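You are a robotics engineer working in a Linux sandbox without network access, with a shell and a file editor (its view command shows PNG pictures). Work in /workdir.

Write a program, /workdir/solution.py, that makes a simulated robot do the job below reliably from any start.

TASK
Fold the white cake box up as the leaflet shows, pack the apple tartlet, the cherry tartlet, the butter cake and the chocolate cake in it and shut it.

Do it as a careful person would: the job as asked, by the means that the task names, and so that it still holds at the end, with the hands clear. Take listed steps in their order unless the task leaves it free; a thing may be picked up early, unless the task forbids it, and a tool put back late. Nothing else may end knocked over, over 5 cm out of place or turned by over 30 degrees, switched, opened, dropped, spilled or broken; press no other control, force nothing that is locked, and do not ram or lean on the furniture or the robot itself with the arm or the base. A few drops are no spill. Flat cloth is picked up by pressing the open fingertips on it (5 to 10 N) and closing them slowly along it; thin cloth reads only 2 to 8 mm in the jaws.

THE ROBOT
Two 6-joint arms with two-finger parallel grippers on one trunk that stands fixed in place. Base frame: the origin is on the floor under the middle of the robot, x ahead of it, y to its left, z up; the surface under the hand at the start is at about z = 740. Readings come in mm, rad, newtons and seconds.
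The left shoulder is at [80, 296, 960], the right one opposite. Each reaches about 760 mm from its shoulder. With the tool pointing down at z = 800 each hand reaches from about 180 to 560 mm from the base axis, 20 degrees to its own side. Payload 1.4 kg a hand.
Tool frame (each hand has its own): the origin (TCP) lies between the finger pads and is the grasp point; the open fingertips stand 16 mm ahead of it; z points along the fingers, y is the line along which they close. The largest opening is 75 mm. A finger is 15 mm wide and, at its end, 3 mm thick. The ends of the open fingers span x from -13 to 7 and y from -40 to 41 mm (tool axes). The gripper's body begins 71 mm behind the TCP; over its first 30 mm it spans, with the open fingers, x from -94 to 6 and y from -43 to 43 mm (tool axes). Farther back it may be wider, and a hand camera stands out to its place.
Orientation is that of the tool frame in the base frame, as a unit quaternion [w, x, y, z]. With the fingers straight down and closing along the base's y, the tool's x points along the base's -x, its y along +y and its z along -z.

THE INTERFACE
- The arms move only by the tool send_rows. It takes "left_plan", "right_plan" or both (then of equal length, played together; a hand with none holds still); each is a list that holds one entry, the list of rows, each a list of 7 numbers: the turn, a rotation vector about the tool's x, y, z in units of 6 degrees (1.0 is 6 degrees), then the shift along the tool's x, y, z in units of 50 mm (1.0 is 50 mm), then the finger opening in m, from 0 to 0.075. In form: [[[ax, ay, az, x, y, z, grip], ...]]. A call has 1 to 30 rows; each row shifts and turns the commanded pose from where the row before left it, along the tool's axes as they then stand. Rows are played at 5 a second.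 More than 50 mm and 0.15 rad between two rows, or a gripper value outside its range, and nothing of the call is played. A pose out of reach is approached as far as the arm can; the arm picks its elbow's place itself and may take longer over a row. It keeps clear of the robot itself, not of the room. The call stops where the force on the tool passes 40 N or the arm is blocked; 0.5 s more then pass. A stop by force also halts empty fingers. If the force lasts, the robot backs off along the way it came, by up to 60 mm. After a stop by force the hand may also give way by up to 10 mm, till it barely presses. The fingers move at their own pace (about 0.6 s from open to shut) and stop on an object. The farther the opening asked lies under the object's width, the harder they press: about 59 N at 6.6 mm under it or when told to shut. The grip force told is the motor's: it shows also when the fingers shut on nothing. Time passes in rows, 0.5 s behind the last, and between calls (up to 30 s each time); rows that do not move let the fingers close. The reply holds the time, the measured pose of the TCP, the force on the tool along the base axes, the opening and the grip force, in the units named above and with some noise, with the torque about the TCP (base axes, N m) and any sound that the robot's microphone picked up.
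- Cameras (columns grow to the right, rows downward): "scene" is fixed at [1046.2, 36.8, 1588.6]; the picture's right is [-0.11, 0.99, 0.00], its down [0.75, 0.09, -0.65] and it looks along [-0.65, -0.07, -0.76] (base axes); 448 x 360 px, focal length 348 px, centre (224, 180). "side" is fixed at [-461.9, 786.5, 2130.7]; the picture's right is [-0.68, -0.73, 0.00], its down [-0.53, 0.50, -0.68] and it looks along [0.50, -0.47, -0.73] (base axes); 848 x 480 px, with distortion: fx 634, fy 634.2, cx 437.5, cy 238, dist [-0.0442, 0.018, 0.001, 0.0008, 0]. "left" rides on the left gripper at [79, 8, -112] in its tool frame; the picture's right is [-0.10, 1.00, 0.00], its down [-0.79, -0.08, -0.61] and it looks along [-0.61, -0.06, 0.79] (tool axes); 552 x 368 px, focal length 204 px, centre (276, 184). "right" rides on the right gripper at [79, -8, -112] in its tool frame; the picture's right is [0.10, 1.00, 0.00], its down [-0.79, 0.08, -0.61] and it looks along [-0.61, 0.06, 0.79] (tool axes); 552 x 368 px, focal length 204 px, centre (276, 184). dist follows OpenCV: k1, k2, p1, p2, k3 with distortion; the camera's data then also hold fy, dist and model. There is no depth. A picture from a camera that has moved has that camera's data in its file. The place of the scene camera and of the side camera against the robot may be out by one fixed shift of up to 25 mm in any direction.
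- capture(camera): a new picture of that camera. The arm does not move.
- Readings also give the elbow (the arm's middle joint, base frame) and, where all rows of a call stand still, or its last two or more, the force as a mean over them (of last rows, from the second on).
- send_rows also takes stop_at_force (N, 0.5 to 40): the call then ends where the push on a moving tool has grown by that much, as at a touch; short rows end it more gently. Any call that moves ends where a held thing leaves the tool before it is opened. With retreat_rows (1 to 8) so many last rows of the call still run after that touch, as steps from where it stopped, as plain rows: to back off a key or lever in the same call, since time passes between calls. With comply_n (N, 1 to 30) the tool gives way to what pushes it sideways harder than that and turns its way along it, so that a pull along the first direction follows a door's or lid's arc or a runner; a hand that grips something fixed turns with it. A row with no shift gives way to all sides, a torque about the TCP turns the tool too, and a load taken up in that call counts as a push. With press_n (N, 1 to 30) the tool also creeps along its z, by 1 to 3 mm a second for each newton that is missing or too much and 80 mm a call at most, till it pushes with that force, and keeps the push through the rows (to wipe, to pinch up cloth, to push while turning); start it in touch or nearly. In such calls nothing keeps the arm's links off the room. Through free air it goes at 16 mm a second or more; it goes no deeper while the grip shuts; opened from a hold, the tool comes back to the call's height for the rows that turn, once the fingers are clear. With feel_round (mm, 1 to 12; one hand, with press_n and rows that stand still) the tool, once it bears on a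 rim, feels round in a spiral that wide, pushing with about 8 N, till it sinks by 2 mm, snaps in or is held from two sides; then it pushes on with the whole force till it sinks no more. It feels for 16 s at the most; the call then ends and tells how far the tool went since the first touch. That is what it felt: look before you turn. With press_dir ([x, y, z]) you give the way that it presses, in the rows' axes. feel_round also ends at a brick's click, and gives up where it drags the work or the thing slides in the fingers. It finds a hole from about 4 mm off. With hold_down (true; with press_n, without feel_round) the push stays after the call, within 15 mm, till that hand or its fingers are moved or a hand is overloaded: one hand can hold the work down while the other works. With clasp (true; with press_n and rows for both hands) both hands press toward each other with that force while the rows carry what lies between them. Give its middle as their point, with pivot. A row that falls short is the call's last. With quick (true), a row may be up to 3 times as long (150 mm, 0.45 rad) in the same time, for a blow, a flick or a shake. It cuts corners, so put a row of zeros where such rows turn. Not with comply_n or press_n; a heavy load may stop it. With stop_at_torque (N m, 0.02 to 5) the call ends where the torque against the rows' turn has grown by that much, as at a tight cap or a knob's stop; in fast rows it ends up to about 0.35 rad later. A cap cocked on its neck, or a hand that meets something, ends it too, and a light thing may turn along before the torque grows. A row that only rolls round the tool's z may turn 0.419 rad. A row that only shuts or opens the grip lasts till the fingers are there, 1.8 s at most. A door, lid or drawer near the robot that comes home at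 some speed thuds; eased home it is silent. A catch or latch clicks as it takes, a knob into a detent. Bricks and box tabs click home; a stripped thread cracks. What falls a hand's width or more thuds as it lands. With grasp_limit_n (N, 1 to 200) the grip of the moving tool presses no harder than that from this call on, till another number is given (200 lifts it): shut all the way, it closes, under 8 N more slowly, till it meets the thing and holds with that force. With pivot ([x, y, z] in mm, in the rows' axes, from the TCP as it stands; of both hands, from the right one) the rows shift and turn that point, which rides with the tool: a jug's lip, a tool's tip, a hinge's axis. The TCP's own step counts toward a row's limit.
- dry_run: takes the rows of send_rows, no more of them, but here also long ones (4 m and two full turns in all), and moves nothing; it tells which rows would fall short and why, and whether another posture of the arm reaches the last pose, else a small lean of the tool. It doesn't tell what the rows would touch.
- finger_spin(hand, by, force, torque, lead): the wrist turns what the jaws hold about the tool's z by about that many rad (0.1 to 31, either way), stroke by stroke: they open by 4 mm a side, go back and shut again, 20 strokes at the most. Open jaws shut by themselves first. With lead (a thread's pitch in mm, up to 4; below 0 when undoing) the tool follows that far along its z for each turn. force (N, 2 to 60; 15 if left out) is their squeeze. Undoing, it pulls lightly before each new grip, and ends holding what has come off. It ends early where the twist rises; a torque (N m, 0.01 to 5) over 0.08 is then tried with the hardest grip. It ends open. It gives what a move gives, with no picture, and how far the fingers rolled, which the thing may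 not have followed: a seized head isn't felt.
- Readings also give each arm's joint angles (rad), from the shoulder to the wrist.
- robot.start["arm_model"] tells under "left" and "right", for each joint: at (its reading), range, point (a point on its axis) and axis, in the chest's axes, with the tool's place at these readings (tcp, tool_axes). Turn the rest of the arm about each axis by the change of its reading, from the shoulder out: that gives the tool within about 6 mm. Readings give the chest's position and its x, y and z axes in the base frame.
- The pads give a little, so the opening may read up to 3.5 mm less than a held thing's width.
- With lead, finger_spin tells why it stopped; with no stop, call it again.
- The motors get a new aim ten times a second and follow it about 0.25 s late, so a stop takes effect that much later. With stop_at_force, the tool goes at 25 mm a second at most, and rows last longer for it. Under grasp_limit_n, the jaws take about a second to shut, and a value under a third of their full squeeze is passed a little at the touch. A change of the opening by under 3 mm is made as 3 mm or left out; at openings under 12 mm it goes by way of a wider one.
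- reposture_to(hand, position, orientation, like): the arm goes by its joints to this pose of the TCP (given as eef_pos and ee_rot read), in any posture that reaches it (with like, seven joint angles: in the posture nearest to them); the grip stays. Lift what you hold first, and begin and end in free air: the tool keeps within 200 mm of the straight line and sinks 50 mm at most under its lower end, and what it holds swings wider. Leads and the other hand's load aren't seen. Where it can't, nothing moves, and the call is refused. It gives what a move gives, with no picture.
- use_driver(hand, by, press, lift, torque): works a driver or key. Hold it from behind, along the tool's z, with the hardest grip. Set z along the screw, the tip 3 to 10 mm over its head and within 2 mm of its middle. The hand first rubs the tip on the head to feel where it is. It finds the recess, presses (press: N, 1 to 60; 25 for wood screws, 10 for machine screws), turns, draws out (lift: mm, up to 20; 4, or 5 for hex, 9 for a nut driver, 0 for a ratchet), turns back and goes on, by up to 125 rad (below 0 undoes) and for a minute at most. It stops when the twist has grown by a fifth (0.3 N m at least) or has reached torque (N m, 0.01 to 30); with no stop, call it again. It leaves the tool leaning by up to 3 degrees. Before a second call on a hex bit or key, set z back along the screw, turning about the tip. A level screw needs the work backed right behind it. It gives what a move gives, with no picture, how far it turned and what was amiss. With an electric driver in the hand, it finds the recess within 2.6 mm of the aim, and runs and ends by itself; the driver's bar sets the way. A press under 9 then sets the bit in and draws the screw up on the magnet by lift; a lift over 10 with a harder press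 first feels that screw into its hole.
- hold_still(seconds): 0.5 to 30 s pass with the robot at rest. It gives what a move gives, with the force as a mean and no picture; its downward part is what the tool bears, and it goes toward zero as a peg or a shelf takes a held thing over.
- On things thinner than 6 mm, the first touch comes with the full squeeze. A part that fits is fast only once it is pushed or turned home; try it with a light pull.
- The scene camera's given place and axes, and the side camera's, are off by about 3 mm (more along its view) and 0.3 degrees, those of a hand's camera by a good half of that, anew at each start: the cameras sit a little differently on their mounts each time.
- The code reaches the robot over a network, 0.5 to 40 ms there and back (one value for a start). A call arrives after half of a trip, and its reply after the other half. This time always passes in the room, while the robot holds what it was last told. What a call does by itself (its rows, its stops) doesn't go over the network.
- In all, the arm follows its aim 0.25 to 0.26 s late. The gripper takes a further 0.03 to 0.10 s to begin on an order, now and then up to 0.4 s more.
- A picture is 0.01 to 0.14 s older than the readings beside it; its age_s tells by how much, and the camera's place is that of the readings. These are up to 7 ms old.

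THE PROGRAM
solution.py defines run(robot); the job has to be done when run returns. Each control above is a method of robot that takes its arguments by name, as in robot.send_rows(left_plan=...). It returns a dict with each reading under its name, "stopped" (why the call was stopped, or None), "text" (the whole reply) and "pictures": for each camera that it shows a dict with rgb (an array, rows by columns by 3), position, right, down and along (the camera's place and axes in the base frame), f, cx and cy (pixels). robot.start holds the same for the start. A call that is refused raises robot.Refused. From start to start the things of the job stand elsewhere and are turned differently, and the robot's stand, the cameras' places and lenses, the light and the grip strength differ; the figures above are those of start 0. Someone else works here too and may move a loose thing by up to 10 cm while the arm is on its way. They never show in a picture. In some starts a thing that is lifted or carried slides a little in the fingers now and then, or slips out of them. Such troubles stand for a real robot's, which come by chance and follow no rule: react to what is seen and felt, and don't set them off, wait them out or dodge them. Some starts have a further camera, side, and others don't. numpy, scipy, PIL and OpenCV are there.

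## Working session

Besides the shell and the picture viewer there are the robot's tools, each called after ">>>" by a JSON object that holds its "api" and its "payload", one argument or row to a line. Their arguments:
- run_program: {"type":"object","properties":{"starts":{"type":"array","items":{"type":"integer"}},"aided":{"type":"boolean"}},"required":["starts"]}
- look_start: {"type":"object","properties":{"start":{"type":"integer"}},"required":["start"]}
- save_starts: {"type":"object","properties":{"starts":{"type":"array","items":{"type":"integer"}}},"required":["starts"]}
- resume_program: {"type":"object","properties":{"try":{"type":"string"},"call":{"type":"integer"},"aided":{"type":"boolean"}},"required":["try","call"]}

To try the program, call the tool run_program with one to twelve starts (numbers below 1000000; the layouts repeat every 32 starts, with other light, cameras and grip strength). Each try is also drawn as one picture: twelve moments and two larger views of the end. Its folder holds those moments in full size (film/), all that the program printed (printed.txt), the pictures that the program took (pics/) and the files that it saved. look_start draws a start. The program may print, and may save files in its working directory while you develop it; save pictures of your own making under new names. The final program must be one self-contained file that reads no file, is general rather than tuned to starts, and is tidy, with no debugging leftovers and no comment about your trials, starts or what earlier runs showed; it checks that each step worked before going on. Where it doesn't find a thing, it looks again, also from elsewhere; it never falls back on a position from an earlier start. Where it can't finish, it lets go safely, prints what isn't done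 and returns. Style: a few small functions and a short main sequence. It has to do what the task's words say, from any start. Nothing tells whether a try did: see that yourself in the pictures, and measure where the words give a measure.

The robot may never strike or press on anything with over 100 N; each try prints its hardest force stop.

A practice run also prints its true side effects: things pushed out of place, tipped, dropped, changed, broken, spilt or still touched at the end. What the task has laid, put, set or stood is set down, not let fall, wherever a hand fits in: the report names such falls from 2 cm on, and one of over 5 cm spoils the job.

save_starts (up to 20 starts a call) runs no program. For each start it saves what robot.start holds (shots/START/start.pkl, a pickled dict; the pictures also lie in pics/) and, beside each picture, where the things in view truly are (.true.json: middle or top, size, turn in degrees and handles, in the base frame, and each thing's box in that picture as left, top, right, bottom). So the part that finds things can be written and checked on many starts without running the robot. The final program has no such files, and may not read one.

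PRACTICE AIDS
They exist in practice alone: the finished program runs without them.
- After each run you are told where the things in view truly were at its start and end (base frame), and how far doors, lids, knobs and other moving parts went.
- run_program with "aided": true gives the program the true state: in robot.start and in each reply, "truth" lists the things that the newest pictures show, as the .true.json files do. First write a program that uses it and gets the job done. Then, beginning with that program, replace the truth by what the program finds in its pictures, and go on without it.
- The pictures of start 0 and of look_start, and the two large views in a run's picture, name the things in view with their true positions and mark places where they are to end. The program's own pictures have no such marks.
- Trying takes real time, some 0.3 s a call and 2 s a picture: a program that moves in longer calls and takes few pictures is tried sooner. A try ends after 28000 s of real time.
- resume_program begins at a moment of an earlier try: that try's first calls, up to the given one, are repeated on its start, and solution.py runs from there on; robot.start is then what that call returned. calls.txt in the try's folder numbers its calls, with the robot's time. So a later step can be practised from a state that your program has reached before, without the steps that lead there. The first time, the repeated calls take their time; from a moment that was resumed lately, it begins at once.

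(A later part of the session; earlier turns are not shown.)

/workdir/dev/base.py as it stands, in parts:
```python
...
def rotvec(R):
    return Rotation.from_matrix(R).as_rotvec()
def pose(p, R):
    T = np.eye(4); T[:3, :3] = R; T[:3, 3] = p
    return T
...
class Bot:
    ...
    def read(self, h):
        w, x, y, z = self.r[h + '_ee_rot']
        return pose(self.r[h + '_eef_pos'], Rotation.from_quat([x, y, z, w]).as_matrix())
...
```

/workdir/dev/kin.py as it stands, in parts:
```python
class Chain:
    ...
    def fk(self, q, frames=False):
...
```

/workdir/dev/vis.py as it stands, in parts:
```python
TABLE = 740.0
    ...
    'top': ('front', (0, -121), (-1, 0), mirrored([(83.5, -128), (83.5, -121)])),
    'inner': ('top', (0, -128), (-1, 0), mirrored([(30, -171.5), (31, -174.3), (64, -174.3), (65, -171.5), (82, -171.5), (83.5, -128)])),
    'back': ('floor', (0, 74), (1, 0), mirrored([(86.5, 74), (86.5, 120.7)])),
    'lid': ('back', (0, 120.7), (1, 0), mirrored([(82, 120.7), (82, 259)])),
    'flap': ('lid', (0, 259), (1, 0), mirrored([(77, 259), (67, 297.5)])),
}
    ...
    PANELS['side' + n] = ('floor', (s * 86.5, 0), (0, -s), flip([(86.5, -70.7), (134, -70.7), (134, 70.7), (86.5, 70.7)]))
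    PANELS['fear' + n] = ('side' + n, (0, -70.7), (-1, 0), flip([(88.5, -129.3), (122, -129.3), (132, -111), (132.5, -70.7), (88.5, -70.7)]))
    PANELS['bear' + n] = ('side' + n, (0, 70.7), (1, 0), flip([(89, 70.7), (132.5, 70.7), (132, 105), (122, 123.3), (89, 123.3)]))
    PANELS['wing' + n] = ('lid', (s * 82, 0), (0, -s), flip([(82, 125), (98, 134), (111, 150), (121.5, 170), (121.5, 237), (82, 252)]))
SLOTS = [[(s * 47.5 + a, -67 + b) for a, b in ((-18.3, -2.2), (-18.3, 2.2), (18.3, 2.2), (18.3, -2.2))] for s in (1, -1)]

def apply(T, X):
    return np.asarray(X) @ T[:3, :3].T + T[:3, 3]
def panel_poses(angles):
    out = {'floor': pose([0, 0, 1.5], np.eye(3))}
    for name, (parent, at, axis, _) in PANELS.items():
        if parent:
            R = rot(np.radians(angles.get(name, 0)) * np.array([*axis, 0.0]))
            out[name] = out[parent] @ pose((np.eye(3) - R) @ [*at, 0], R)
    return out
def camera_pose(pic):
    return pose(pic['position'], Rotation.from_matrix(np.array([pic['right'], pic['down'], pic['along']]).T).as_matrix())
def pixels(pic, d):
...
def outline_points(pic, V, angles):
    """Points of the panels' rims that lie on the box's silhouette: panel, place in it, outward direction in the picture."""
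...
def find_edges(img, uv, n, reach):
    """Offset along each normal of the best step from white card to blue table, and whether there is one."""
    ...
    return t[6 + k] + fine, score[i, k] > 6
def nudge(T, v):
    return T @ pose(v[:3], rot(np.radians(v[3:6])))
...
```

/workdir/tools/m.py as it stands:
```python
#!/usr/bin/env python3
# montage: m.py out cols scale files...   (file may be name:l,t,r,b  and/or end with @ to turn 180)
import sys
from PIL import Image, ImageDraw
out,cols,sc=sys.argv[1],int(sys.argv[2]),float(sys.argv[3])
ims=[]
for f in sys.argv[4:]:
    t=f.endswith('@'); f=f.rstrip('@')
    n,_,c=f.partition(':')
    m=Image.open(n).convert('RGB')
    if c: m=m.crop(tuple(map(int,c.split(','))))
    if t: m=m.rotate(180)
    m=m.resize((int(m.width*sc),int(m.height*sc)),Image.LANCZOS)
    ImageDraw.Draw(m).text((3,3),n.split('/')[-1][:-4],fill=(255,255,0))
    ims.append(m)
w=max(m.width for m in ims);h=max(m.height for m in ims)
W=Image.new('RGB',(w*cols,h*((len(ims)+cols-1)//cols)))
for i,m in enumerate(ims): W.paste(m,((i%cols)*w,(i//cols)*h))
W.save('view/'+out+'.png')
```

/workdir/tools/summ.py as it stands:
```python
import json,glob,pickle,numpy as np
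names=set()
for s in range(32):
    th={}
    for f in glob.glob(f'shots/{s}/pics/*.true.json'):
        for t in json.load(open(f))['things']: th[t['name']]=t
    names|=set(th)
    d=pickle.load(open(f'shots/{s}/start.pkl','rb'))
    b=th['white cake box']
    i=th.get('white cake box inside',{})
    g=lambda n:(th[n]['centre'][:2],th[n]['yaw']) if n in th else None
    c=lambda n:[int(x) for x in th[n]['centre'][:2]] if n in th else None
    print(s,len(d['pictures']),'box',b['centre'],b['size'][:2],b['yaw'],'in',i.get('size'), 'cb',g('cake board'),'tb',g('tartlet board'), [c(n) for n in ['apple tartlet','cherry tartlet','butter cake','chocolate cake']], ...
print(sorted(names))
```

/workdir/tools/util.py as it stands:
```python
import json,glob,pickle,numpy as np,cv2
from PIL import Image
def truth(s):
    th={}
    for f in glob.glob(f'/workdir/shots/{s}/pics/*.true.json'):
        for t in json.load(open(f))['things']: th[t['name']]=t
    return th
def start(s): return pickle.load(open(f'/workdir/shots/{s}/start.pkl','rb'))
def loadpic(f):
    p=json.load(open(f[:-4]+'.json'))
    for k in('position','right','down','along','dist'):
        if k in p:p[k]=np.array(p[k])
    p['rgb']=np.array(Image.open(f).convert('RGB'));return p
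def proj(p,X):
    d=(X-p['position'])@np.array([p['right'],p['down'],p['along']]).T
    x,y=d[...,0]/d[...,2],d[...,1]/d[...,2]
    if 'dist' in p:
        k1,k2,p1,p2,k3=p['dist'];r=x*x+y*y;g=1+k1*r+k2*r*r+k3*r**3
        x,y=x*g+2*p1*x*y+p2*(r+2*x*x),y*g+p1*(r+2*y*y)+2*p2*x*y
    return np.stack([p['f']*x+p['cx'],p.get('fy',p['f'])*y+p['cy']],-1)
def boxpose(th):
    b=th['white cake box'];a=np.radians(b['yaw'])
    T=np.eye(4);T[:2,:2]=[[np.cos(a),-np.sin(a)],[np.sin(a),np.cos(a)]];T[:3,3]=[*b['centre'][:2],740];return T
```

View /workdir/view/a.png

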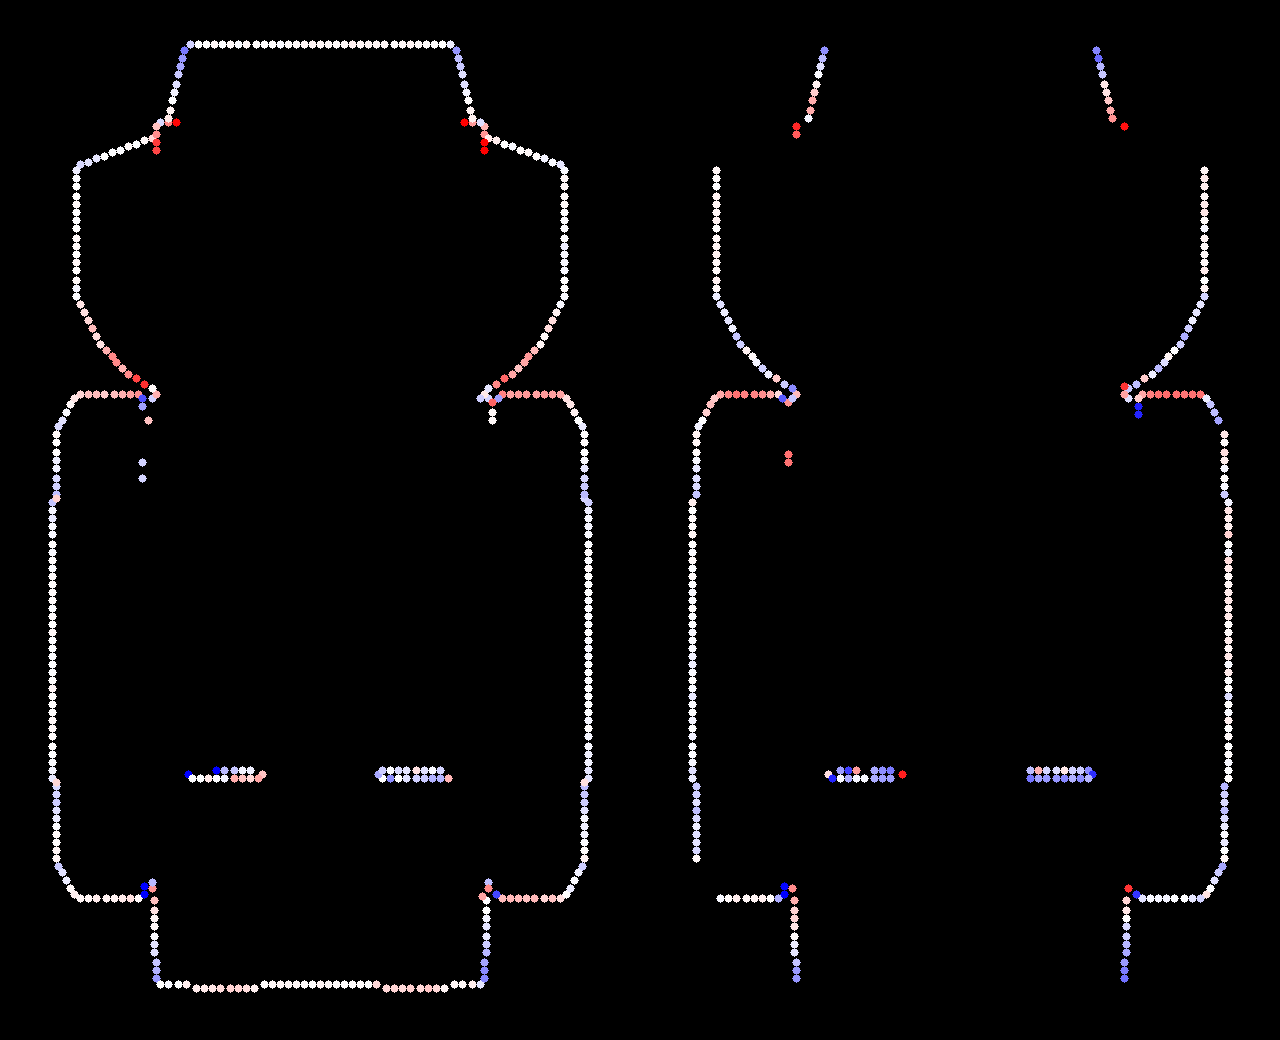

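```bash
cd /workdir; python3 - <<'E'
s=open('dev/vis.py').read()
s=s.replace("(132, -111), (132.5, -70.7)","(132, -111), (132, -70.7)").replace("(132.5, 70.7), (132, 105), (122, 123.3), (89, 123.3)","(132, 70.7), (132, 105), (122, 124), (89, 124)").replace("(88.5, -129.3), (122, -129.3)","(88.5, -129.5), (122, -129.5)").replace("(77, 259), (67, 297.5)","(77.5, 259), (66, 297.5)").replace("(82, -171.5), (83.5, -128)","(81.3, -171.5), (83.7, -128)").replace("(31, -174.3), (64, -174.3)","(31, -174.5), (64, -174.5)").replace("(82, 120.7), (82, 259)","(83, 120.7), (83, 259)").replace("(82, 125), (98, 134)","(82, 124.5), (98, 133.5)")
open('dev/vis.py','w').write(s)
E
python3 tools/an3.py > /dev/null
cat > tools/an4.py <<'E'
import sys,time;sys.path.insert(0,'/workdir/tools')
from util import *
for f in('base','kin','vis'):exec(open(f'/workdir/dev/{f}.py').read())
from scipy.optimize import least_squares
np.set_printoptions(precision=2)
D=pickle.load(open('/workdir/view/cal.pkl','rb'))
def grav(ch,q):
    T,J,pts,Ts=ch.fk(q,True)
    M=[(1,1.5,(pts[1]+pts[2])/2),(2,1.0,(pts[2]+pts[3])/2),(3,0.47,(pts[3]+pts[4])/2),(4,0.37,pts[5]),(5,0.55,apply(T,[-40,0,-100]))]
    return np.array([sum(np.cross(c-pts[j],[0,0,-9.81e-3*m])@J[3:,j] for k,m,c in M if k>=j) for j in range(6)])
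for s in(8,20):
  st=start(s);B=boxpose(truth(s))
  for h in('left','right'):
    ch=Chain(st,h);L=[d for d in D if d['s']==s and d['h']==h and d['good']>100 and d['good']>0.8*d['seen']]
    for d in L:
        r=d['l']['r'];w,x,y,z=r[h+'_ee_rot'];d['T']=pose(r[h+'_eef_pos'],Rotation.from_quat([x,y,z,w]).as_matrix())
        d['q']=np.array(r[h+'_joint angles'])[ch.keep];d['g']=grav(ch,d['q']);d['mount']=np.linalg.inv(d['T'])@d['Cread']
        d['F']=np.linalg.inv(ch.fk(d['q'])[0])@d['Cread']
    if s==8:print(np.mean([d['g'] for d in L],0),np.std([d['g'] for d in L],0),np.mean([d['mount'] for d in L],0)[:3,3])
    def res(x,mode,raw=False):
        out=[];Bx=nudge(B,np.r_[x[0:2],0,0,0,x[2]]);rw=[]
        for d in L:
            dq=x[3:9].copy()
            if mode>0:dq+=x[15:21]*d['g']
            if mode>1:dq+=x[21:27]*np.tanh(d['g']/0.1)
            C=np.linalg.inv(Bx)@nudge(ch.fk(d['q']+np.radians(dq))[0]@d['F'],x[9:15])
            if mode>2: C=np.linalg.inv(Bx)@nudge(pose([60,300 if h=='left' else -300,900],np.eye(3)),np.r_[x[27:32],0])@pose([-60,-300 if h=='left' else 300,-900],np.eye(3))@Bx@C
            E=np.linalg.inv(d['C'])@C;e=np.r_[E[:3,3],np.degrees(rotvec(E[:3,:3]))]
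            W=np.linalg.cholesky(np.linalg.inv(np.linalg.inv(d['H'])+np.diag([.3,.3,.3,.05,.05,.05])**2)).T
            out.append(W@e)
            tip=np.linalg.inv(d['mount'])@[0,0,16,1];rw.append(np.r_[((C-d['C'])@tip)[:3],e[3:]])
        if raw:return np.array(rw)
        return np.r_[np.concatenate(out),x/np.r_[1,1,.5,[3]*6,[1.5]*3,[.2]*3,[1]*6,[1]*6,5,5,5,1,1]]
    for mode in(0,1,2,3):
        r=least_squares(res,np.zeros(32),args=(mode,),loss='soft_l1',max_nfev=12);x=r.x;rw=res(x,mode,True)
        print(s,h,len(L),mode,'cost',round(r.cost),'tip mad',1.48*np.median(np.abs(rw),0))
        if mode in(1,3):print('    box',x[:3],'off',x[3:9],'mount',x[9:15],'\n    flex',x[15:21],'bl',x[21:27],x[27:])
E
python3 tools/an4.py
```

```text
[ 0.    9.37  4.62  0.27 -0.   -0.  ] [0.   1.71 0.31 0.24 0.12 0.01] [  78.73    7.67 -112.22]
8 left 30 0 cost 226 tip mad [1.4  2.44 2.01 0.29 0.41 0.25]
8 left 30 1 cost 264 tip mad [1.88 2.28 1.92 0.68 0.44 0.29]
    box [-0.   -0.54  1.38] off [-1.66 -0.03 -0.14  1.   -1.64 -1.01] mount [-0.05 -0.62 -0.79  0.46 -0.39  0.47] 
    flex [ 0.    0.02  0.11  0.9   0.2  -0.03] bl [0. 0. 0. 0. 0. 0.] [0. 0. 0. 0. 0.]
8 left 30 2 cost 227 tip mad [1.99 2.19 1.95 0.47 0.33 0.22]
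8 left 30 3 cost 159 tip mad [1.88 1.7  1.59 0.17 0.29 0.24]
    box [-0.31 -0.67  1.01] off [-1.39  0.66 -0.23  0.8  -1.68 -1.16] mount [-0.02 -1.7  -1.22  0.32 -0.42  0.19] 
    flex [ 0.    0.    0.2   0.43  0.23 -0.02] bl [ 0.    0.62 -0.22  0.18  0.2  -0.19] [ 0.74 -0.27 -0.24 -0.25 -1.28]
[ 0.   10.08  4.61  0.5  -0.08 -0.  ] [0.   2.06 0.5  0.4  0.11 0.01] [  78.48   -7.31 -112.48]
8 right 30 0 cost 238 tip mad [1.69 1.59 2.38 0.27 0.46 0.45]
8 right 30 1 cost 460 tip mad [2.66 5.65 1.98 0.48 0.82 0.72]
    box [-0.02  0.04 -0.57] off [ 0.69 -0.12 -0.22 -0.86  1.27 -2.18] mount [-0.17 -0.06 -0.11 -0.58  0.02 -2.19] 
    flex [-0.    0.06 -0.06  0.35 -0.03  0.  ] bl [0. 0. 0. 0. 0. 0.] [0. 0. 0. 0. 0.]
8 right 30 2 cost 473 tip mad [2.08 5.82 2.27 0.63 0.67 0.74]
8 right 30 3 cost 454 tip mad [2.53 4.21 2.28 0.9  0.75 0.77]
    box [-0.01  0.02 -0.69] off [ 0.72 -0.11 -0.16 -0.45  0.74 -1.8 ] mount [-0.13  0.01 -0.02 -0.5   0.06 -1.84] 
    flex [ 0.    0.09 -0.11  0.01 -0.01  0.  ] bl [-0.   -0.11 -0.16  0.56 -0.09  0.  ] [-0.01 -0.01 -0.03 -0.54 -0.81]
20 left 30 0 cost 195 tip mad [1.66 2.8  1.63 0.18 0.38 0.18]
20 left 30 1 cost 177 tip mad [1.41 2.33 1.55 0.25 0.41 0.18]
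    box [-1.51 -5.71  1.29] off [-0.65  0.49 -0.93  2.36  1.31  4.84] mount [ 0.12  1.69 -2.07 -0.05  0.24 -0.02] 
    flex [ 0.   -0.    0.15  0.75  1.08  0.15] bl [0. 0. 0. 0. 0. 0.] [0. 0. 0. 0. 0.]
20 left 30 2 cost 822 tip mad [4.77 5.48 5.02 1.4  0.72 0.76]
20 left 30 3 cost 594 tip mad [2.09 4.61 3.44 1.13 0.74 0.78]
    box [-0.07 -0.15 -0.52] off [-0.47 -0.02 -0.    0.84  0.82  1.85] mount [-0.05  0.2  -0.01  0.01  0.97 -1.36] 
    flex [-0.    0.03  0.11  0.21  0.03  0.  ] bl [ 0.   -0.02 -0.    0.33  0.08  0.01] [ 0.13 -0.11  0.16 -0.09 -0.16]
20 right 21 0 cost 77 tip mad [1.32 1.21 1.33 0.19 0.41 0.22]
20 right 21 1 cost 67 tip mad [1.58 0.82 0.7  0.18 0.42 0.21]
    box [-0.88  0.64  0.21] off [ 0.42 -1.52  1.12 -1.23  1.03  1.11] mount [ 1.29 -1.23 -0.98  0.06 -0.01 -0.12] 
    flex [0.   0.09 0.05 0.28 0.24 0.13] bl [0. 0. 0. 0. 0. 0.] [0. 0. 0. 0. 0.]
20 right 21 2 cost 64 tip mad [1.49 0.9  0.7  0.21 0.41 0.23]
20 right 21 3 cost 50 tip mad [1.91 1.   0.96 0.31 0.47 0.24]
    box [0.05 0.02 0.07] off [ 0.19  0.09  0.45 -1.09  0.8   1.07] mount [ 1.25 -0.9  -0.32  0.14 -0.01 -0.05] 
    flex [-0.    0.07  0.08  0.3   0.6   0.05] bl [-0.    0.    0.05  0.49  0.18  0.55] [-1.14  0.47 -4.74  0.9  -1.45]
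```

```bash
cd /workdir; python3 - <<'E'
s=open('tools/an4.py').read()
a=s.index("    for mode in(0,1,2,3):")
s=s[:a]+'''    for mode in(0,1,2,3):
        x=np.zeros(32)
        for it in range(5):
            r=res(x,mode);J=np.stack([(res(x+1e-3*e,mode)-r)/1e-3 for e in np.eye(32)],1)
            n=len(L)*6;w=np.ones(len(r))
            if it>1:w[:n]=np.repeat(1/(1+(r[:n].reshape(-1,6)**2).sum(1)/20),6)
            x=x-np.linalg.solve((J.T*w)@J,(J.T*w)@r)
        rw=res(x,mode,True);r=res(x,mode)
        print(s,h,len(L),mode,'chi2 med',np.median((r[:n].reshape(-1,6)**2).sum(1)).round(1),'tip mad',1.48*np.median(np.abs(rw),0))
        if mode in(1,3):print('    box',x[:3],'off',x[3:9],'mount',x[9:15],'\\n    flex',x[15:21],'bl',x[21:27],x[27:])
'''
s=s.replace("    if s==8:print","    if 0:print")
open('tools/an4.py','w').write(s)
E
python3 tools/an4.py
```

```text
8 left 30 0 chi2 med 27.1 tip mad [1.39 2.27 1.86 0.29 0.41 0.25]
8 left 30 1 chi2 med 29.3 tip mad [1.47 1.62 1.84 0.29 0.36 0.24]
    box [-1.45 -2.13  1.35] off [-1.49 -0.26 -0.06  1.1  -1.39 -1.36] mount [-1.68 -2.84 -1.55  0.07 -0.05  0.04] 
    flex [0.   0.02 0.17 0.59 0.87 0.11] bl [0. 0. 0. 0. 0. 0.] [0. 0. 0. 0. 0.]
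8 left 30 2 chi2 med 25.0 tip mad [1.53 1.59 1.89 0.33 0.35 0.27]
8 left 30 3 chi2 med 9.8 tip mad [1.54 1.61 1.59 0.21 0.26 0.24]
    box [ 0.04 -0.28  0.42] off [-0.73  0.66  0.17  1.82 -1.9  -1.47] mount [-1.05 -2.07 -2.1   0.16 -0.09 -0.02] 
    flex [ 0.    0.06 -0.03  0.55  1.34  0.06] bl [0.   0.07 0.02 0.18 0.08 0.57] [ 6.9   1.5  -5.43 -0.46 -1.66]
8 right 30 0 chi2 med 29.9 tip mad [1.46 1.57 2.57 0.28 0.42 0.45]
8 right 30 1 chi2 med 21.6 tip mad [1.51 1.89 1.96 0.14 0.37 0.34]
    box [-1.66  2.58  0.94] off [ 1.31 -1.16  1.34 -2.58  1.79 -4.86] mount [ 1.13 -1.18  0.24 -0.22 -0.26 -0.27] 
    flex [ 0.    0.09 -0.14  0.8   0.17  0.53] bl [0. 0. 0. 0. 0. 0.] [0. 0. 0. 0. 0.]
8 right 30 2 chi2 med 22.6 tip mad [1.64 1.49 1.96 0.17 0.39 0.31]
8 right 30 3 chi2 med 7.9 tip mad [1.35 1.23 0.78 0.19 0.25 0.16]
    box [0.06 0.23 0.34] off [ 0.68  0.52  0.08 -2.02  1.11 -4.5 ] mount [ 0.84  0.64  0.95 -0.07 -0.28 -0.28] 
    flex [0.   0.05 0.03 0.16 0.55 0.08] bl [0.   0.06 0.01 0.3  0.09 0.83] [-5.79  1.14 -2.97  0.16 -1.53]
20 left 30 0 chi2 med 19.6 tip mad [1.35 2.52 1.69 0.19 0.36 0.2 ]
20 left 30 1 chi2 med 20.4 tip mad [1.39 2.36 1.53 0.24 0.38 0.19]
    box [-1.44 -5.07  1.28] off [-0.6   0.8  -1.15  2.38  1.36  4.95] mount [ 0.73  2.18 -2.49 -0.02  0.15  0.05] 
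    flex [ 0.   -0.02  0.15  0.75  1.01  0.33] bl [0. 0. 0. 0. 0. 0.] [0. 0. 0. 0. 0.]
20 left 30 2 chi2 med 18.8 tip mad [1.38 2.22 1.58 0.21 0.41 0.22]
20 left 30 3 chi2 med 12.9 tip mad [1.32 2.33 1.54 0.3  0.35 0.22]
    box [ 0.12 -0.3   0.44] off [ 0.13  2.33 -1.3   2.74  1.37  4.84] mount [ 0.88  2.22 -2.3  -0.01  0.12  0.02] 
    flex [ 0.   -0.02  0.1   0.43  0.55  0.12] bl [ 0.    0.26 -0.14  0.2   0.2   1.23] [ 8.06  1.15 -2.05 -0.91 -1.39]
20 right 21 0 chi2 med 8.3 tip mad [1.22 1.44 1.28 0.22 0.43 0.26]
20 right 21 1 chi2 med 6.6 tip mad [1.53 0.89 0.77 0.19 0.38 0.25]
    box [-0.66  0.51  0.18] off [ 0.45 -1.57  1.52 -1.16  1.13  1.11] mount [ 1.32 -1.75 -0.68 -0.01 -0.03 -0.08] 
    flex [ 0.    0.09 -0.04  0.43  0.66  0.47] bl [0. 0. 0. 0. 0. 0.] [0. 0. 0. 0. 0.]
20 right 21 2 chi2 med 4.8 tip mad [1.36 1.09 0.83 0.21 0.42 0.23]
20 right 21 3 chi2 med 4.5 tip mad [1.64 0.88 0.96 0.33 0.46 0.27]
    box [0.01 0.04 0.08] off [ 0.21  0.17  0.59 -1.21  0.87  1.05] mount [ 1.2  -0.93 -0.63  0.11  0.   -0.05] 
    flex [0.   0.07 0.06 0.3  0.67 0.06] bl [0.   0.02 0.07 0.46 0.2  0.61] [-0.93  0.51 -4.31  1.01 -1.47]
```

```bash
cd /workdir; cat > tools/an5.py <<'E'
import sys,time;sys.path.insert(0,'/workdir/tools')
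from util import *
for f in('base','kin','vis'):exec(open(f'/workdir/dev/{f}.py').read())
np.set_printoptions(precision=2)
D=pickle.load(open('/workdir/view/cal.pkl','rb'))
def grav(ch,q):
    T,J,pts,Ts=ch.fk(q,True)
    M=[(1,1.5,(pts[1]+pts[2])/2),(2,1.0,(pts[2]+pts[3])/2),(3,0.47,(pts[3]+pts[4])/2),(4,0.37,pts[5]),(5,0.55,apply(T,[-40,0,-100]))]
    return np.array([sum(np.cross(c-pts[j],[0,0,-9.81e-3*m])@J[3:,j] for k,m,c in M if k>=j) for j in range(6)])
sets=[]
for s in(8,20):
  st=start(s);B=boxpose(truth(s))
  for h in('left','right'):
    ch=Chain(st,h);L=[d for d in D if d['s']==s and d['h']==h and d['good']>120 and d['good']>0.85*d['seen']]
    rows=[];ys=[];tips=[]
    for d in L:
        r=d['l']['r'];q=np.array(r[h+'_joint angles'])[ch.keep];g=grav(ch,q)
        T,J,pts,Ts=ch.fk(q,True);Cr=d['Cread'];Cm=B@d['C'];Rc=Cr[:3,:3];c=Cr[:3,3]
        E=np.linalg.inv(Cr)@Cm;y=np.r_[E[:3,3],np.degrees(rotvec(E[:3,:3]))]
        tw=lambda a,p:np.r_[Rc.T@np.cross(a,c-p)*np.pi/180,Rc.T@a]
        tr=lambda a:np.r_[Rc.T@a,0,0,0]
        f={};I=np.eye(3)
        f['bx']=(tr(I[0]),.5);f['by']=(tr(I[1]),.5);f['byaw']=(tw(I[2],B[:3,3]),.4);f['bz']=(tr(I[2]),1)
        for k in range(3):
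            f[f'mt{k}']=(np.eye(6)[k],1.7);f[f'mr{k}']=(np.eye(6)[3+k],.2)
            f[f'base_t{k}']=(tr(I[k]),4);f[f'base_r{k}']=(tw(I[k],pts[0]),1.5)
            f[f'tcp_r{k}']=(tw(T[:3,k],T[:3,3]),3);f[f'tcpw_r{k}']=(tw(I[k],T[:3,3]),3)
        F=np.r_[r[h+'_force'],np.array(r[h+'_torque'])*1000];tau=J.T@F/1000
        for j in range(6):
            a=tw(J[3:,j],pts[j])
            f[f'off{j}']=(a,3);f[f'flex{j}']=(a*g[j],1);f[f'bl{j}']=(a*np.tanh(g[j]/(.05 if j<5 else .003)),1)
            f[f'gain{j}']=(a*(q[j]-1),2);f[f'sin{j}']=(a*np.sin(q[j]),2);f[f'cos{j}']=(a*np.cos(q[j]),2)
            f[f'fr{j}']=(a*np.tanh(tau[j]/[.3,.5,.3,.04,.04,.04][j]),1)
            if j in(1,2):f[f'len{j}']=(tr((pts[j+1]-pts[j])/260),3)
            for k in range(3):f[f'tw{j}{k}']=(tw(Ts[j][:3,k],pts[j]),1)
        W=np.linalg.cholesky(np.linalg.inv(np.linalg.inv(d['H'])+np.diag([.3,.3,.3,.05,.05,.05])**2)).T
        rows.append({k:W@v[0]*v[1] for k,v in f.items()});ys.append(W@y)
        t=(np.linalg.inv(Cr)@T@[0,0,16,1])[:3];tips.append(Rc@np.c_[I,np.cross(I,t).T*np.pi/180]@np.linalg.inv(W))
    sets.append(({k:np.concatenate([r[k] for r in rows]) for k in rows[0]},np.concatenate(ys),{k:v[1] for k,v in f.items()},np.array(tips)))
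def fit(names,full=False):
    tot=0;xs=[];tp=[]
    for A,y,sc,tips in sets:
        J=np.stack([A[k] for k in names],1);w=np.ones(len(y))
        for it in range(4):
            x=np.linalg.solve((J.T*w)@J+np.eye(len(names)),(J.T*w)@y);c=((y-J@x).reshape(-1,6)**2).sum(1);w=np.repeat(1/(1+c/20),6)
        tot+=20*np.log(1+c/20).sum()+x@x;xs.append(x*[sc[k] for k in names]);tp.append(np.einsum('nij,nj->ni',tips,(y-J@x).reshape(-1,6)))
    return (tot,np.array(xs),1.48*np.median(np.abs(np.vstack(tp)),0)) if full else tot
names=['bx','by','byaw']+[f'{a}{k}' for a in('mt','mr') for k in range(3)]+[f'off{j}' for j in range(6)]
print(fit(names),sum(len(s[1]) for s in sets))
for it in range(12):
    c=sorted((fit(names+[k]),k) for k in sets[0][0] if k not in names)
    names.append(c[0][1]);t,xs,tp=fit(names,True);print([(round(a),k) for a,k in c[:3]],xs[:,-1],tp)
for k,v in zip(names,xs.T):print(k,v,end='; ')
E
python3 tools/an5.py
```

```text
1841.915969626531 588
[(1547, 'base_r1'), (1587, 'gain0'), (1589, 'cos0')] [-1.3  -1.25 -0.73 -0.55] [1.85 1.52 1.22]
[(1355, 'bl3'), (1374, 'cos0'), (1374, 'gain0')] [0.3  0.29 0.29 1.42] [1.91 1.36 1.1 ]
[(1192, 'base_t0'), (1193, 'cos0'), (1197, 'gain0')] [ 3.81 -6.48  9.06 -3.5 ] [1.78 1.16 1.09]
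[(1068, 'cos0'), (1069, 'gain0'), (1074, 'sin0')] [0.79 0.17 1.3  1.94] [1.62 1.33 1.25]
[(1005, 'base_t2'), (1010, 'gain4'), (1010, 'cos4')] [-6.51 -2.65 -5.28 -1.06] [1.48 1.36 1.21]
[(976, 'gain4'), (977, 'cos4'), (977, 'flex4')] [-0.42 -0.39 -0.23 -0.3 ] [1.37 1.34 1.2 ]
[(933, 'flex3'), (946, 'flex2'), (951, 'cos3')] [0.55 0.04 0.43 0.44] [1.47 1.28 1.16]
[(904, 'base_r0'), (905, 'tw30'), (907, 'tcpw_r2')] [-0.34  0.36 -0.54  0.39] [1.38 1.24 1.31]
[(882, 'tw30'), (884, 'flex1'), (884, 'sin1')] [ 2.22 -0.25  1.52 -0.29] [1.34 1.26 1.22]
[(861, 'flex1'), (861, 'sin1'), (865, 'tw32')] [ 0.04  0.07 -0.04  0.03] [1.31 1.23 1.18]
[(844, 'fr2'), (844, 'tw32'), (846, 'fr3')] [-0.04 -0.   -0.05 -0.04] [1.26 1.25 1.19]
[(825, 'tw32'), (826, 'sin3'), (829, 'cos2')] [-0.06 -0.31  0.38 -0.07] [1.26 1.27 1.12]
bx [ 0.06 -0.08  0.08 -0.07]; by [ 0.1   0.11  0.07 -0.08]; byaw [-0.51 -0.59 -0.48  0.01]; mt0 [-1.19  1.39  0.93  1.09]; mt1 [-2.34  1.43  3.25 -0.84]; mt2 [-1.6   1.4  -2.73 -0.44]; mr0 [ 0.12 -0.09 -0.05  0.03]; mr1 [-0.06 -0.28  0.15  0.08]; mr2 [-0.   -0.3   0.05  0.02]; off0 [-1.27  0.85 -0.71 -1.07]; off1 [0.53 0.2  2.42 0.46]; off2 [-0.06  0.27 -1.44  0.48]; off3 [ 0.65 -1.58  1.59 -1.76]; off4 [-3.47  1.04 -0.64  1.22]; off5 [-1.34 -4.79  4.56  0.92]; base_r1 [-1.47 -1.58 -0.85 -0.59]; bl3 [0.13 0.22 0.14 0.48]; base_t0 [ 4.08 -5.    4.84 -4.51]; cos0 [0.59 0.15 1.11 1.66]; base_t2 [-4.28 -5.3  -2.15  0.05]; gain4 [-0.9  -0.44 -0.58 -0.64]; flex3 [0.71 0.37 0.49 0.4 ]; base_r0 [-0.18  0.29 -0.61  0.41]; tw30 [ 2.24 -0.48  2.78 -0.36]; flex1 [ 0.06  0.06 -0.03  0.02]; fr2 [-0.04  0.   -0.05 -0.04]; tw32 [-0.06 -0.31  0.38 -0.07]; 
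```

```bash
cd /workdir
cat > dev/core.py <<'E'
import cv2
import numpy as np

HANDS = ('left', 'right')
EYE = np.eye(3)

def rot(v):
    return cv2.Rodrigues(np.asarray(v, float))[0]
def rotvec(R):
    return cv2.Rodrigues(np.ascontiguousarray(R))[0].ravel()
def Rx(deg): return rot([np.radians(deg), 0, 0])
def Ry(deg): return rot([0, np.radians(deg), 0])
def Rz(deg): return rot([0, 0, np.radians(deg)])
def pose(p, R=EYE):
    T = np.eye(4)
    T[:3, :3], T[:3, 3] = R, p
    return T
def inv(T):
    return pose(-T[:3, :3].T @ T[:3, 3], T[:3, :3].T)
def apply(T, X):
    return np.asarray(X) @ T[:3, :3].T + T[:3, 3]
def nudge(T, v):
    return T @ pose(v[:3], rot(np.radians(v[3:6])))
def gap(A, B):
    """The nudge (mm, degrees) that takes pose A to pose B."""
    D = inv(A) @ B
    return np.r_[D[:3, 3], np.degrees(rotvec(D[:3, :3]))]
def upright(M):
    u, _, vt = np.linalg.svd(np.array(M, float))
    return u @ vt
def line(A, B, step=30.0, turn=6.0):
    d = gap(A, B)
    n = int(max(np.linalg.norm(d[:3]) / step, np.linalg.norm(d[3:]) / turn)) + 1
    return [nudge(A, d * (k + 1) / n) for k in range(n)]

class Arm:
    # spread of: joint offsets, sag per N m, play of the wrist, gain of two joints, base, camera mount, what is left at a picture
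    SPREAD = np.r_[[1, 1.5, 1.5, 2.5, 2.5, 4], [0.07, 0.1, 0.3, 0.4], 0.3, [1.0, 0.5], [4, 4, 4, 0.6, 1, 0.3], [1.7] * 3, [0.2] * 3, [0.9] * 3, [0.2] * 3]
    MEAN = np.r_[[0] * 6, [0.03, 0.05, 0.5, 0.5], 0.25, [0, 0], [0] * 18]
    MASS = (0, 1.5, 1.0, 0.47, 0.37, 0.55)

    def __init__(self, start, name):
        model = start['arm_model'][name]
        self.name = name
        self.used = [i for i, a in enumerate(model['axis']) if np.any(a)]
        chest = pose(start['chest position'], upright(start['chest axes']).T)
        self.at, self.range, point, axis = (np.array(model[k], float)[self.used] for k in ('at', 'range', 'point', 'axis'))
        self.point, self.axis = apply(chest, point), axis @ chest[:3, :3].T / np.linalg.norm(axis, axis=1)[:, None]
        self.tool = chest @ pose(model['tcp'], upright(model['tool_axes']).T)
        self.errors = self.MEAN.copy()
        self.friction = np.radians([0.18, 0.7, 0.5, 0.33, 0.38, 0.42])
        self.droop = np.radians([0, 0.3, -0.3, 0, 0, 0])
        self.hear(start)
        self.rebase()
        self.grip = self.width

    def chain(self, q):
        T, pts, axes = np.eye(4), np.zeros((6, 3)), np.zeros((6, 3))
        for i in range(6):
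            R = rot(self.axis[i] * (q[i] - self.at[i]))
            pts[i], axes[i] = apply(T, self.point[i]), T[:3, :3] @ self.axis[i]
            T = T @ pose(self.point[i] - R @ self.point[i], R)
        return T @ self.tool, pts, axes

    def solve(self, T, q, tries=20):
        for _ in range(tries):
            A, pts, axes = self.chain(q)
            e = np.r_[T[:3, 3] - A[:3, 3], 200 * rotvec(T[:3, :3] @ A[:3, :3].T)]
            if np.abs(e).max() < 0.05:
                break
            J = np.c_[np.cross(axes, A[:3, 3] - pts), 200 * axes].T
            d = np.linalg.solve(J.T @ J + 4 * np.eye(6), J.T @ e)
            q = np.clip(q + d / max(1, np.abs(d).max() / 0.4), *self.range.T)
        return q, np.linalg.norm(e)

    def bend(self, q, x):
        T, pts, axes = self.chain(q)
        mid = np.r_[(pts[:-1] + pts[1:]) / 2, [apply(T, [-40, 0, -100])]]
        load = np.array([np.cross(self.MASS[j:] @ (mid[j:] - pts[j]), [0, 0, -9.81e-3]) @ axes[j] for j in range(6)])
        d = x[:6].copy()
        d[1:5] += x[6:10] * load[1:5]
        d[3] += x[10] * np.tanh(load[3] / 0.05)
        d[[0, 4]] += x[11:13] * (q[[0, 4]] - [0.5, 1.57])
        return np.radians(d)

    def base(self, x):
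        return nudge(pose(self.point[0]), x[13:19]) @ pose(-self.point[0])

    def true(self, q=None, x=None):
        q, x = self.q if q is None else q, self.errors if x is None else x
        return nudge(self.base(x) @ self.chain(q + self.bend(q, x))[0], x[25:31])

    def joints_for(self, T, q):
        x = self.errors
        T = inv(self.base(x)) @ T @ inv(nudge(np.eye(4), x[25:31]))
        real, miss = self.solve(T, q + self.bend(q, x))
        return real - self.bend(real, x), miss

    def hear(self, reply):
        n = self.name
        w, *v = reply[n + '_ee_rot']
        self.read = pose(reply[n + '_eef_pos'], rot(2 * np.arctan2(np.linalg.norm(v), w) * np.array(v) / np.linalg.norm(v)))
        q = np.array(reply[n + '_joint angles'])[self.used]
        self.q = (q + self.solve(self.read, q, 3)[0]) / 2
        self.width, self.force = reply[n + '_width'], np.array(reply[n + '_force'])

    def rebase(self):
        self.sent, self.aim, self.lead, self.trim = self.read, self.q, np.zeros(6), np.zeros(6)

    def row(self, q, grip):
        """The row that takes the joints to q, led by what friction holds them back."""
        self.lead = np.clip(self.lead + (q - self.aim) / 0.006, -1, 1)
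        self.trim = self.trim * np.exp(-np.abs(q - self.aim) / 0.1)
        self.aim, self.grip = q, self.grip if grip is None else grip
        T = self.chain(np.clip(q + self.lead * self.friction - self.droop + self.trim, *self.range.T))[0]
        d = gap(self.sent, T)
        d /= max(1, np.linalg.norm(d[:3]) / 49, np.linalg.norm(d[3:]) / 8.5)
        self.sent = nudge(self.sent, d)
        return [*map(float, d[3:] / 6), *map(float, d[:3] / 50), float(np.clip(self.grip, 0, 75) / 1000)]
E
python3 - <<'E'
s=open('/workdir/dev/vis.py').read()
s=s.replace('''def apply(T, X):
    return np.asarray(X) @ T[:3, :3].T + T[:3, 3]
''','').replace("Rotation.from_matrix(np.array([pic['right'], pic['down'], pic['along']]).T).as_matrix()","upright([pic['right'], pic['down'], pic['along']]).T")
s=s[:s.index('def nudge')]+'''def fit_outline(pic, C, cover, angles, free, reaches):
    """Lay the model's outline on the picture's. C is the camera's pose in box coordinates, cover its covariance, free the spread of hinges to be measured."""
    img = cv2.GaussianBlur(pic['rgb'].astype(np.float32), (0, 0), 0.7)
    prior = np.diag(np.r_[np.zeros(6), 1 / np.square(list(free.values()))])
    prior[:6, :6] = np.linalg.inv(cover)
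    x = np.zeros(len(prior))
    state = lambda x: (inv(nudge(C, x)), {**angles, **{n: angles.get(n, 0) + a for n, a in zip(free, x[6:])}})
    for reach in reaches:
        pts = outline_points(pic, *state(x))
        if not pts: return None
        def where(x):
            V, a = state(x); Ts = panel_poses(a)
            return np.vstack([pixels(pic, apply(V @ Ts[name], X)) for name, X, _, _ in pts])
        n = np.vstack([p[2] for p in pts]); uv = where(x)
        off, ok = find_edges(img, uv, n, reach)
        if ok.sum() < 20: return None
        J = np.stack([np.sum((where(x + 0.05 * e) - uv) * n, 1) / 0.05 for e in np.eye(len(x))], 1)
        dx = np.zeros(len(x))
        for k in range(8):
            w = 0.5 * ok / (1 + ((off - J @ dx) / max(0.6, reach / (2 + k))) ** 2)
            H = (J.T * w) @ J + prior
            dx = np.linalg.solve(H, (J.T * w) @ off - prior @ x)
        x = x + dx
    r = off - J @ dx
    return dict(x=x, angles=state(x)[1], cover=np.linalg.inv(H), good=int(np.sum(ok & (np.abs(r) < 1.2))), seen=int(ok.sum()), all=len(ok), r=r, ok=ok, uv=where(x))
'''
open('/workdir/dev/vis2.py','w').write(s)
E
cat > dev/rig.py <<'E'
class Rig:
    def __init__(self, robot):
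        self.robot = robot
        self.left, self.right = self.arms = [Arm(robot.start, h) for h in HANDS]
        self.place = np.zeros(3)
        self.cover = np.diag(np.r_[[10, 10, 3], Arm.SPREAD, Arm.SPREAD] ** 2)
        self.angles = {}

    @property
    def box(self):
        return pose([*self.place[:2], TABLE], Rz(self.place[2]))

    def play(self, paths, **options):
        """Play lists of (true pose, opening) for one or both arms."""
        n = max(map(len, paths.values()))
        for first in range(0, n, 30):
            plans = {}
            for arm, path in paths.items():
                rows = []
                for k in range(first, min(n, first + 30)):
                    T, grip = path[min(k, len(path) - 1)]
                    q, miss = arm.joints_for(T, arm.aim)
                    if miss > 2: print('MISS', arm.name, k, miss, np.degrees(q))
                    rows.append(arm.row(q, grip))
                plans[arm.name + '_plan'] = [rows]
            self.reply = reply = self.robot.send_rows(**plans, **options)
            short = [k + str(reply[k]) for k in reply if 'reach' in k or 'short' in k]
            for arm in self.arms:
                arm.hear(reply)
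            if reply['stopped'] or short:
                print('STOP', reply['stopped'], short)
                for arm in paths:
                    arm.rebase()
                return False
        return True

    def go(self, arm, T, grip=None, step=30.0, turn=6.0, **options):
        return self.play({arm: [(P, grip) for P in line(arm.true(arm.aim), T, step, turn)]}, **options)

    def settle(self, arm, T, within=1.0, tries=3):
        for _ in range(tries):
            if np.linalg.norm(apply(arm.true(), TIP) - apply(T, TIP)) < within:
                break
            q = arm.joints_for(T, arm.aim)[0]
            e = q - arm.q
            same = (np.abs(e) > 0.001) & (e * arm.lead > 0.7 * np.abs(e))
            back = (np.abs(e) > 0.002) & ~same
            arm.trim = np.where(same, arm.trim + e - (q - arm.aim), np.where(back, arm.trim + 0.5 * e, arm.trim))
            arm.lead = np.where(back, np.sign(e) * 0.8, arm.lead)
            self.play({arm: [(T, None)]})

    def snap(self, camera):
        reply = self.robot.capture(camera=camera)
        self.truth = reply.get('truth')
        return reply['pictures'][camera]

    def look(self, arm, moved=(0.5, 0.2), free={}, reaches=(12, 8, 5, 3, 3)):
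        pic = self.snap(arm.name)
        n = len(Arm.SPREAD)
        own = np.arange(n) + 3 + n * self.arms.index(arm)
        arm.errors[25:] = 0
        self.cover[own[25:]] = self.cover[:, own[25:]] = 0
        self.cover[own[25:], own[25:]] = Arm.SPREAD[25:] ** 2
        self.cover[:3, :3] += np.diag(np.square([moved[0], moved[0], moved[1]]))
        mount = inv(arm.read) @ camera_pose(pic)
        def camera(x):
            return inv(pose([*x[:2], TABLE], Rz(x[2]))) @ nudge(arm.true(x=x[own]) @ mount, x[own[19:25]])
        x = np.r_[self.place, self.left.errors, self.right.errors]
        C = camera(x)
        J = np.zeros((6, len(x)))
        for i in (0, 1, 2, *own):
            J[:, i] = gap(C, camera(x + 0.01 * (np.arange(len(x)) == i))) / 0.01
        S = J @ self.cover @ J.T
        fit = fit_outline(pic, C, S, self.angles, free, reaches)
        if fit is None or fit['good'] < max(30, 0.6 * fit['seen']):
            print('  look failed', fit and (fit['good'], fit['seen'], fit['all']))
            return None
        K = self.cover @ J.T @ np.linalg.inv(S)
        new = x + K @ fit['x'][:6]
        new += K @ gap(camera(new), nudge(C, fit['x']))
        self.cover -= K @ (S - fit['cover'][:6, :6]) @ K.T
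        self.place, self.left.errors, self.right.errors = new[:3], new[3:3 + n], new[3 + n:]
        self.angles = fit['angles']
        print('  look', arm.name, fit['good'], fit['seen'], fit['all'], 'dx', fit['x'], 'box', self.place)
        return fit

TIP = np.array([1.0, 0, 16])
def hand(at, R, tip=TIP):
    """The tool's pose with orientation R and its point tip at the place given."""
    return pose(np.asarray(at, float) - R @ tip, R)
DOWN = np.diag([-1.0, 1, -1])
E
cat > dev/dbg.py <<'E'
np.set_printoptions(precision=1, suppress=True, linewidth=170)
import pickle
NAMES = {'right side':'sideR','left side':'sideL','right front ear':'fearR','left front ear':'fearL','right back ear':'bearR','left back ear':'bearL','front wall':'front','wall top':'top','inner wall':'inner','back wall':'back','lid':'lid','lid flap':'flap','right lid wing':'wingR','left lid wing':'wingL'}
def true_angles(tr):
    return {NAMES[t['name'][15:]]: t['now'] for t in tr or [] if 'now' in t}
def true_box(tr):
    for t in tr or []:
        if t['name'] == 'white cake box': return t['centre'], t['yaw'], t['tilt']
def tell(rig, tag='', cam=None):
    if cam: rig.snap(cam); tr = rig.truth
    else: tr = rig.reply.get('truth')
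    print(tag, 'T', true_box(tr), {k: v for k, v in true_angles(tr).items() if abs(v) > 0.4})
def show(rig, arm, tag='', tip=TIP):
    B = inv(rig.box)
    a, c = apply(B @ arm.true(), tip), apply(B @ arm.true(arm.aim), tip)
    print(tag, arm.name, 'tip', a, 'off', a - c, 'rot', np.degrees(rotvec((B @ arm.true())[:3, :3] @ (B @ arm.true(arm.aim))[:3, :3].T)), 'F', B[:3, :3] @ arm.force, 'w', arm.width, 'gf', rig.reply[arm.name + '_grip_force'], [str(v) for k, v in rig.reply.items() if 'sound' in k or 'hear' in k])
def save(rig, name):
    d = {k: v for k, v in rig.__dict__.items() if k not in ('robot', 'reply')}
    d['arms'] = [a.__dict__ for a in rig.arms]; d.pop('left'); d.pop('right')
    pickle.dump(d, open(name + '.pkl', 'wb'))
    print('SAVED', name, 'at call', rig.robot.calls)
class Count:
    def __init__(self, robot, n=0):
        self.r, self.calls, self.start, self.Refused = robot, n, robot.start, robot.Refused
    def __getattr__(self, k):
        def f(**kw):
            self.calls += 1
            return getattr(self.r, k)(**kw)
        return f
E
cat > dev/e3.py <<'E'
def run(robot):
    rig = Rig(Count(robot))
    c, yaw, _ = true_box(robot.start['truth'])
    rig.place = np.array([c[0], c[1], yaw])
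    L, R = rig.arms
    B0 = Rz(90) @ DOWN
    rig.go(L, hand([280, 300, 920], DOWN))
    for p, Rm in (([60, -40, 130], Rz(0) @ B0), ([40, 20, 90], Rz(60) @ Ry(10) @ B0), ([60, 0, 60], Rz(100) @ B0), ([100, -20, 100], Ry(-20) @ Rz(20) @ B0), ([60, 0, 30], B0)):
        T = rig.box @ hand(p, Rm)
        rig.go(R, T); show(rig, R, 'go'); rig.settle(R, T); show(rig, R, 'settled')
        rig.look(R, reaches=(24, 16, 10, 6, 4, 3))
    T = rig.box @ hand([40, 0, 12], B0)
    rig.go(R, T, grip=0); rig.settle(R, T); show(rig, R); rig.look(R)
    for z in (9, 6, 3, 0, -3, -6, -10, -15, -20, -30):
        rig.go(R, rig.box @ hand([40, 0, z], B0), step=3); show(rig, R, z)
    rig.look(R)
    for x in (45, 50, 55, 60, 70):
        rig.go(R, rig.box @ hand([x, 0, -20], B0), step=3); show(rig, R, x); tell(rig)
    tell(rig, cam='scene')
    rig.go(R, rig.box @ hand([60, 0, 40], B0), step=10); show(rig, R); rig.look(R, moved=(10, 3))
    print(R.errors, rig.reply['text'])
E
cat > tools/b.sh <<'E'
#!/bin/bash
cd /workdir; cat dev/core.py dev/vis2.py dev/rig.py dev/dbg.py "$@" > solution.py; python3 -c "import solution"
E
chmod +x tools/b.sh; tools/b.sh dev/e3.py
```

```text
(no output)
```

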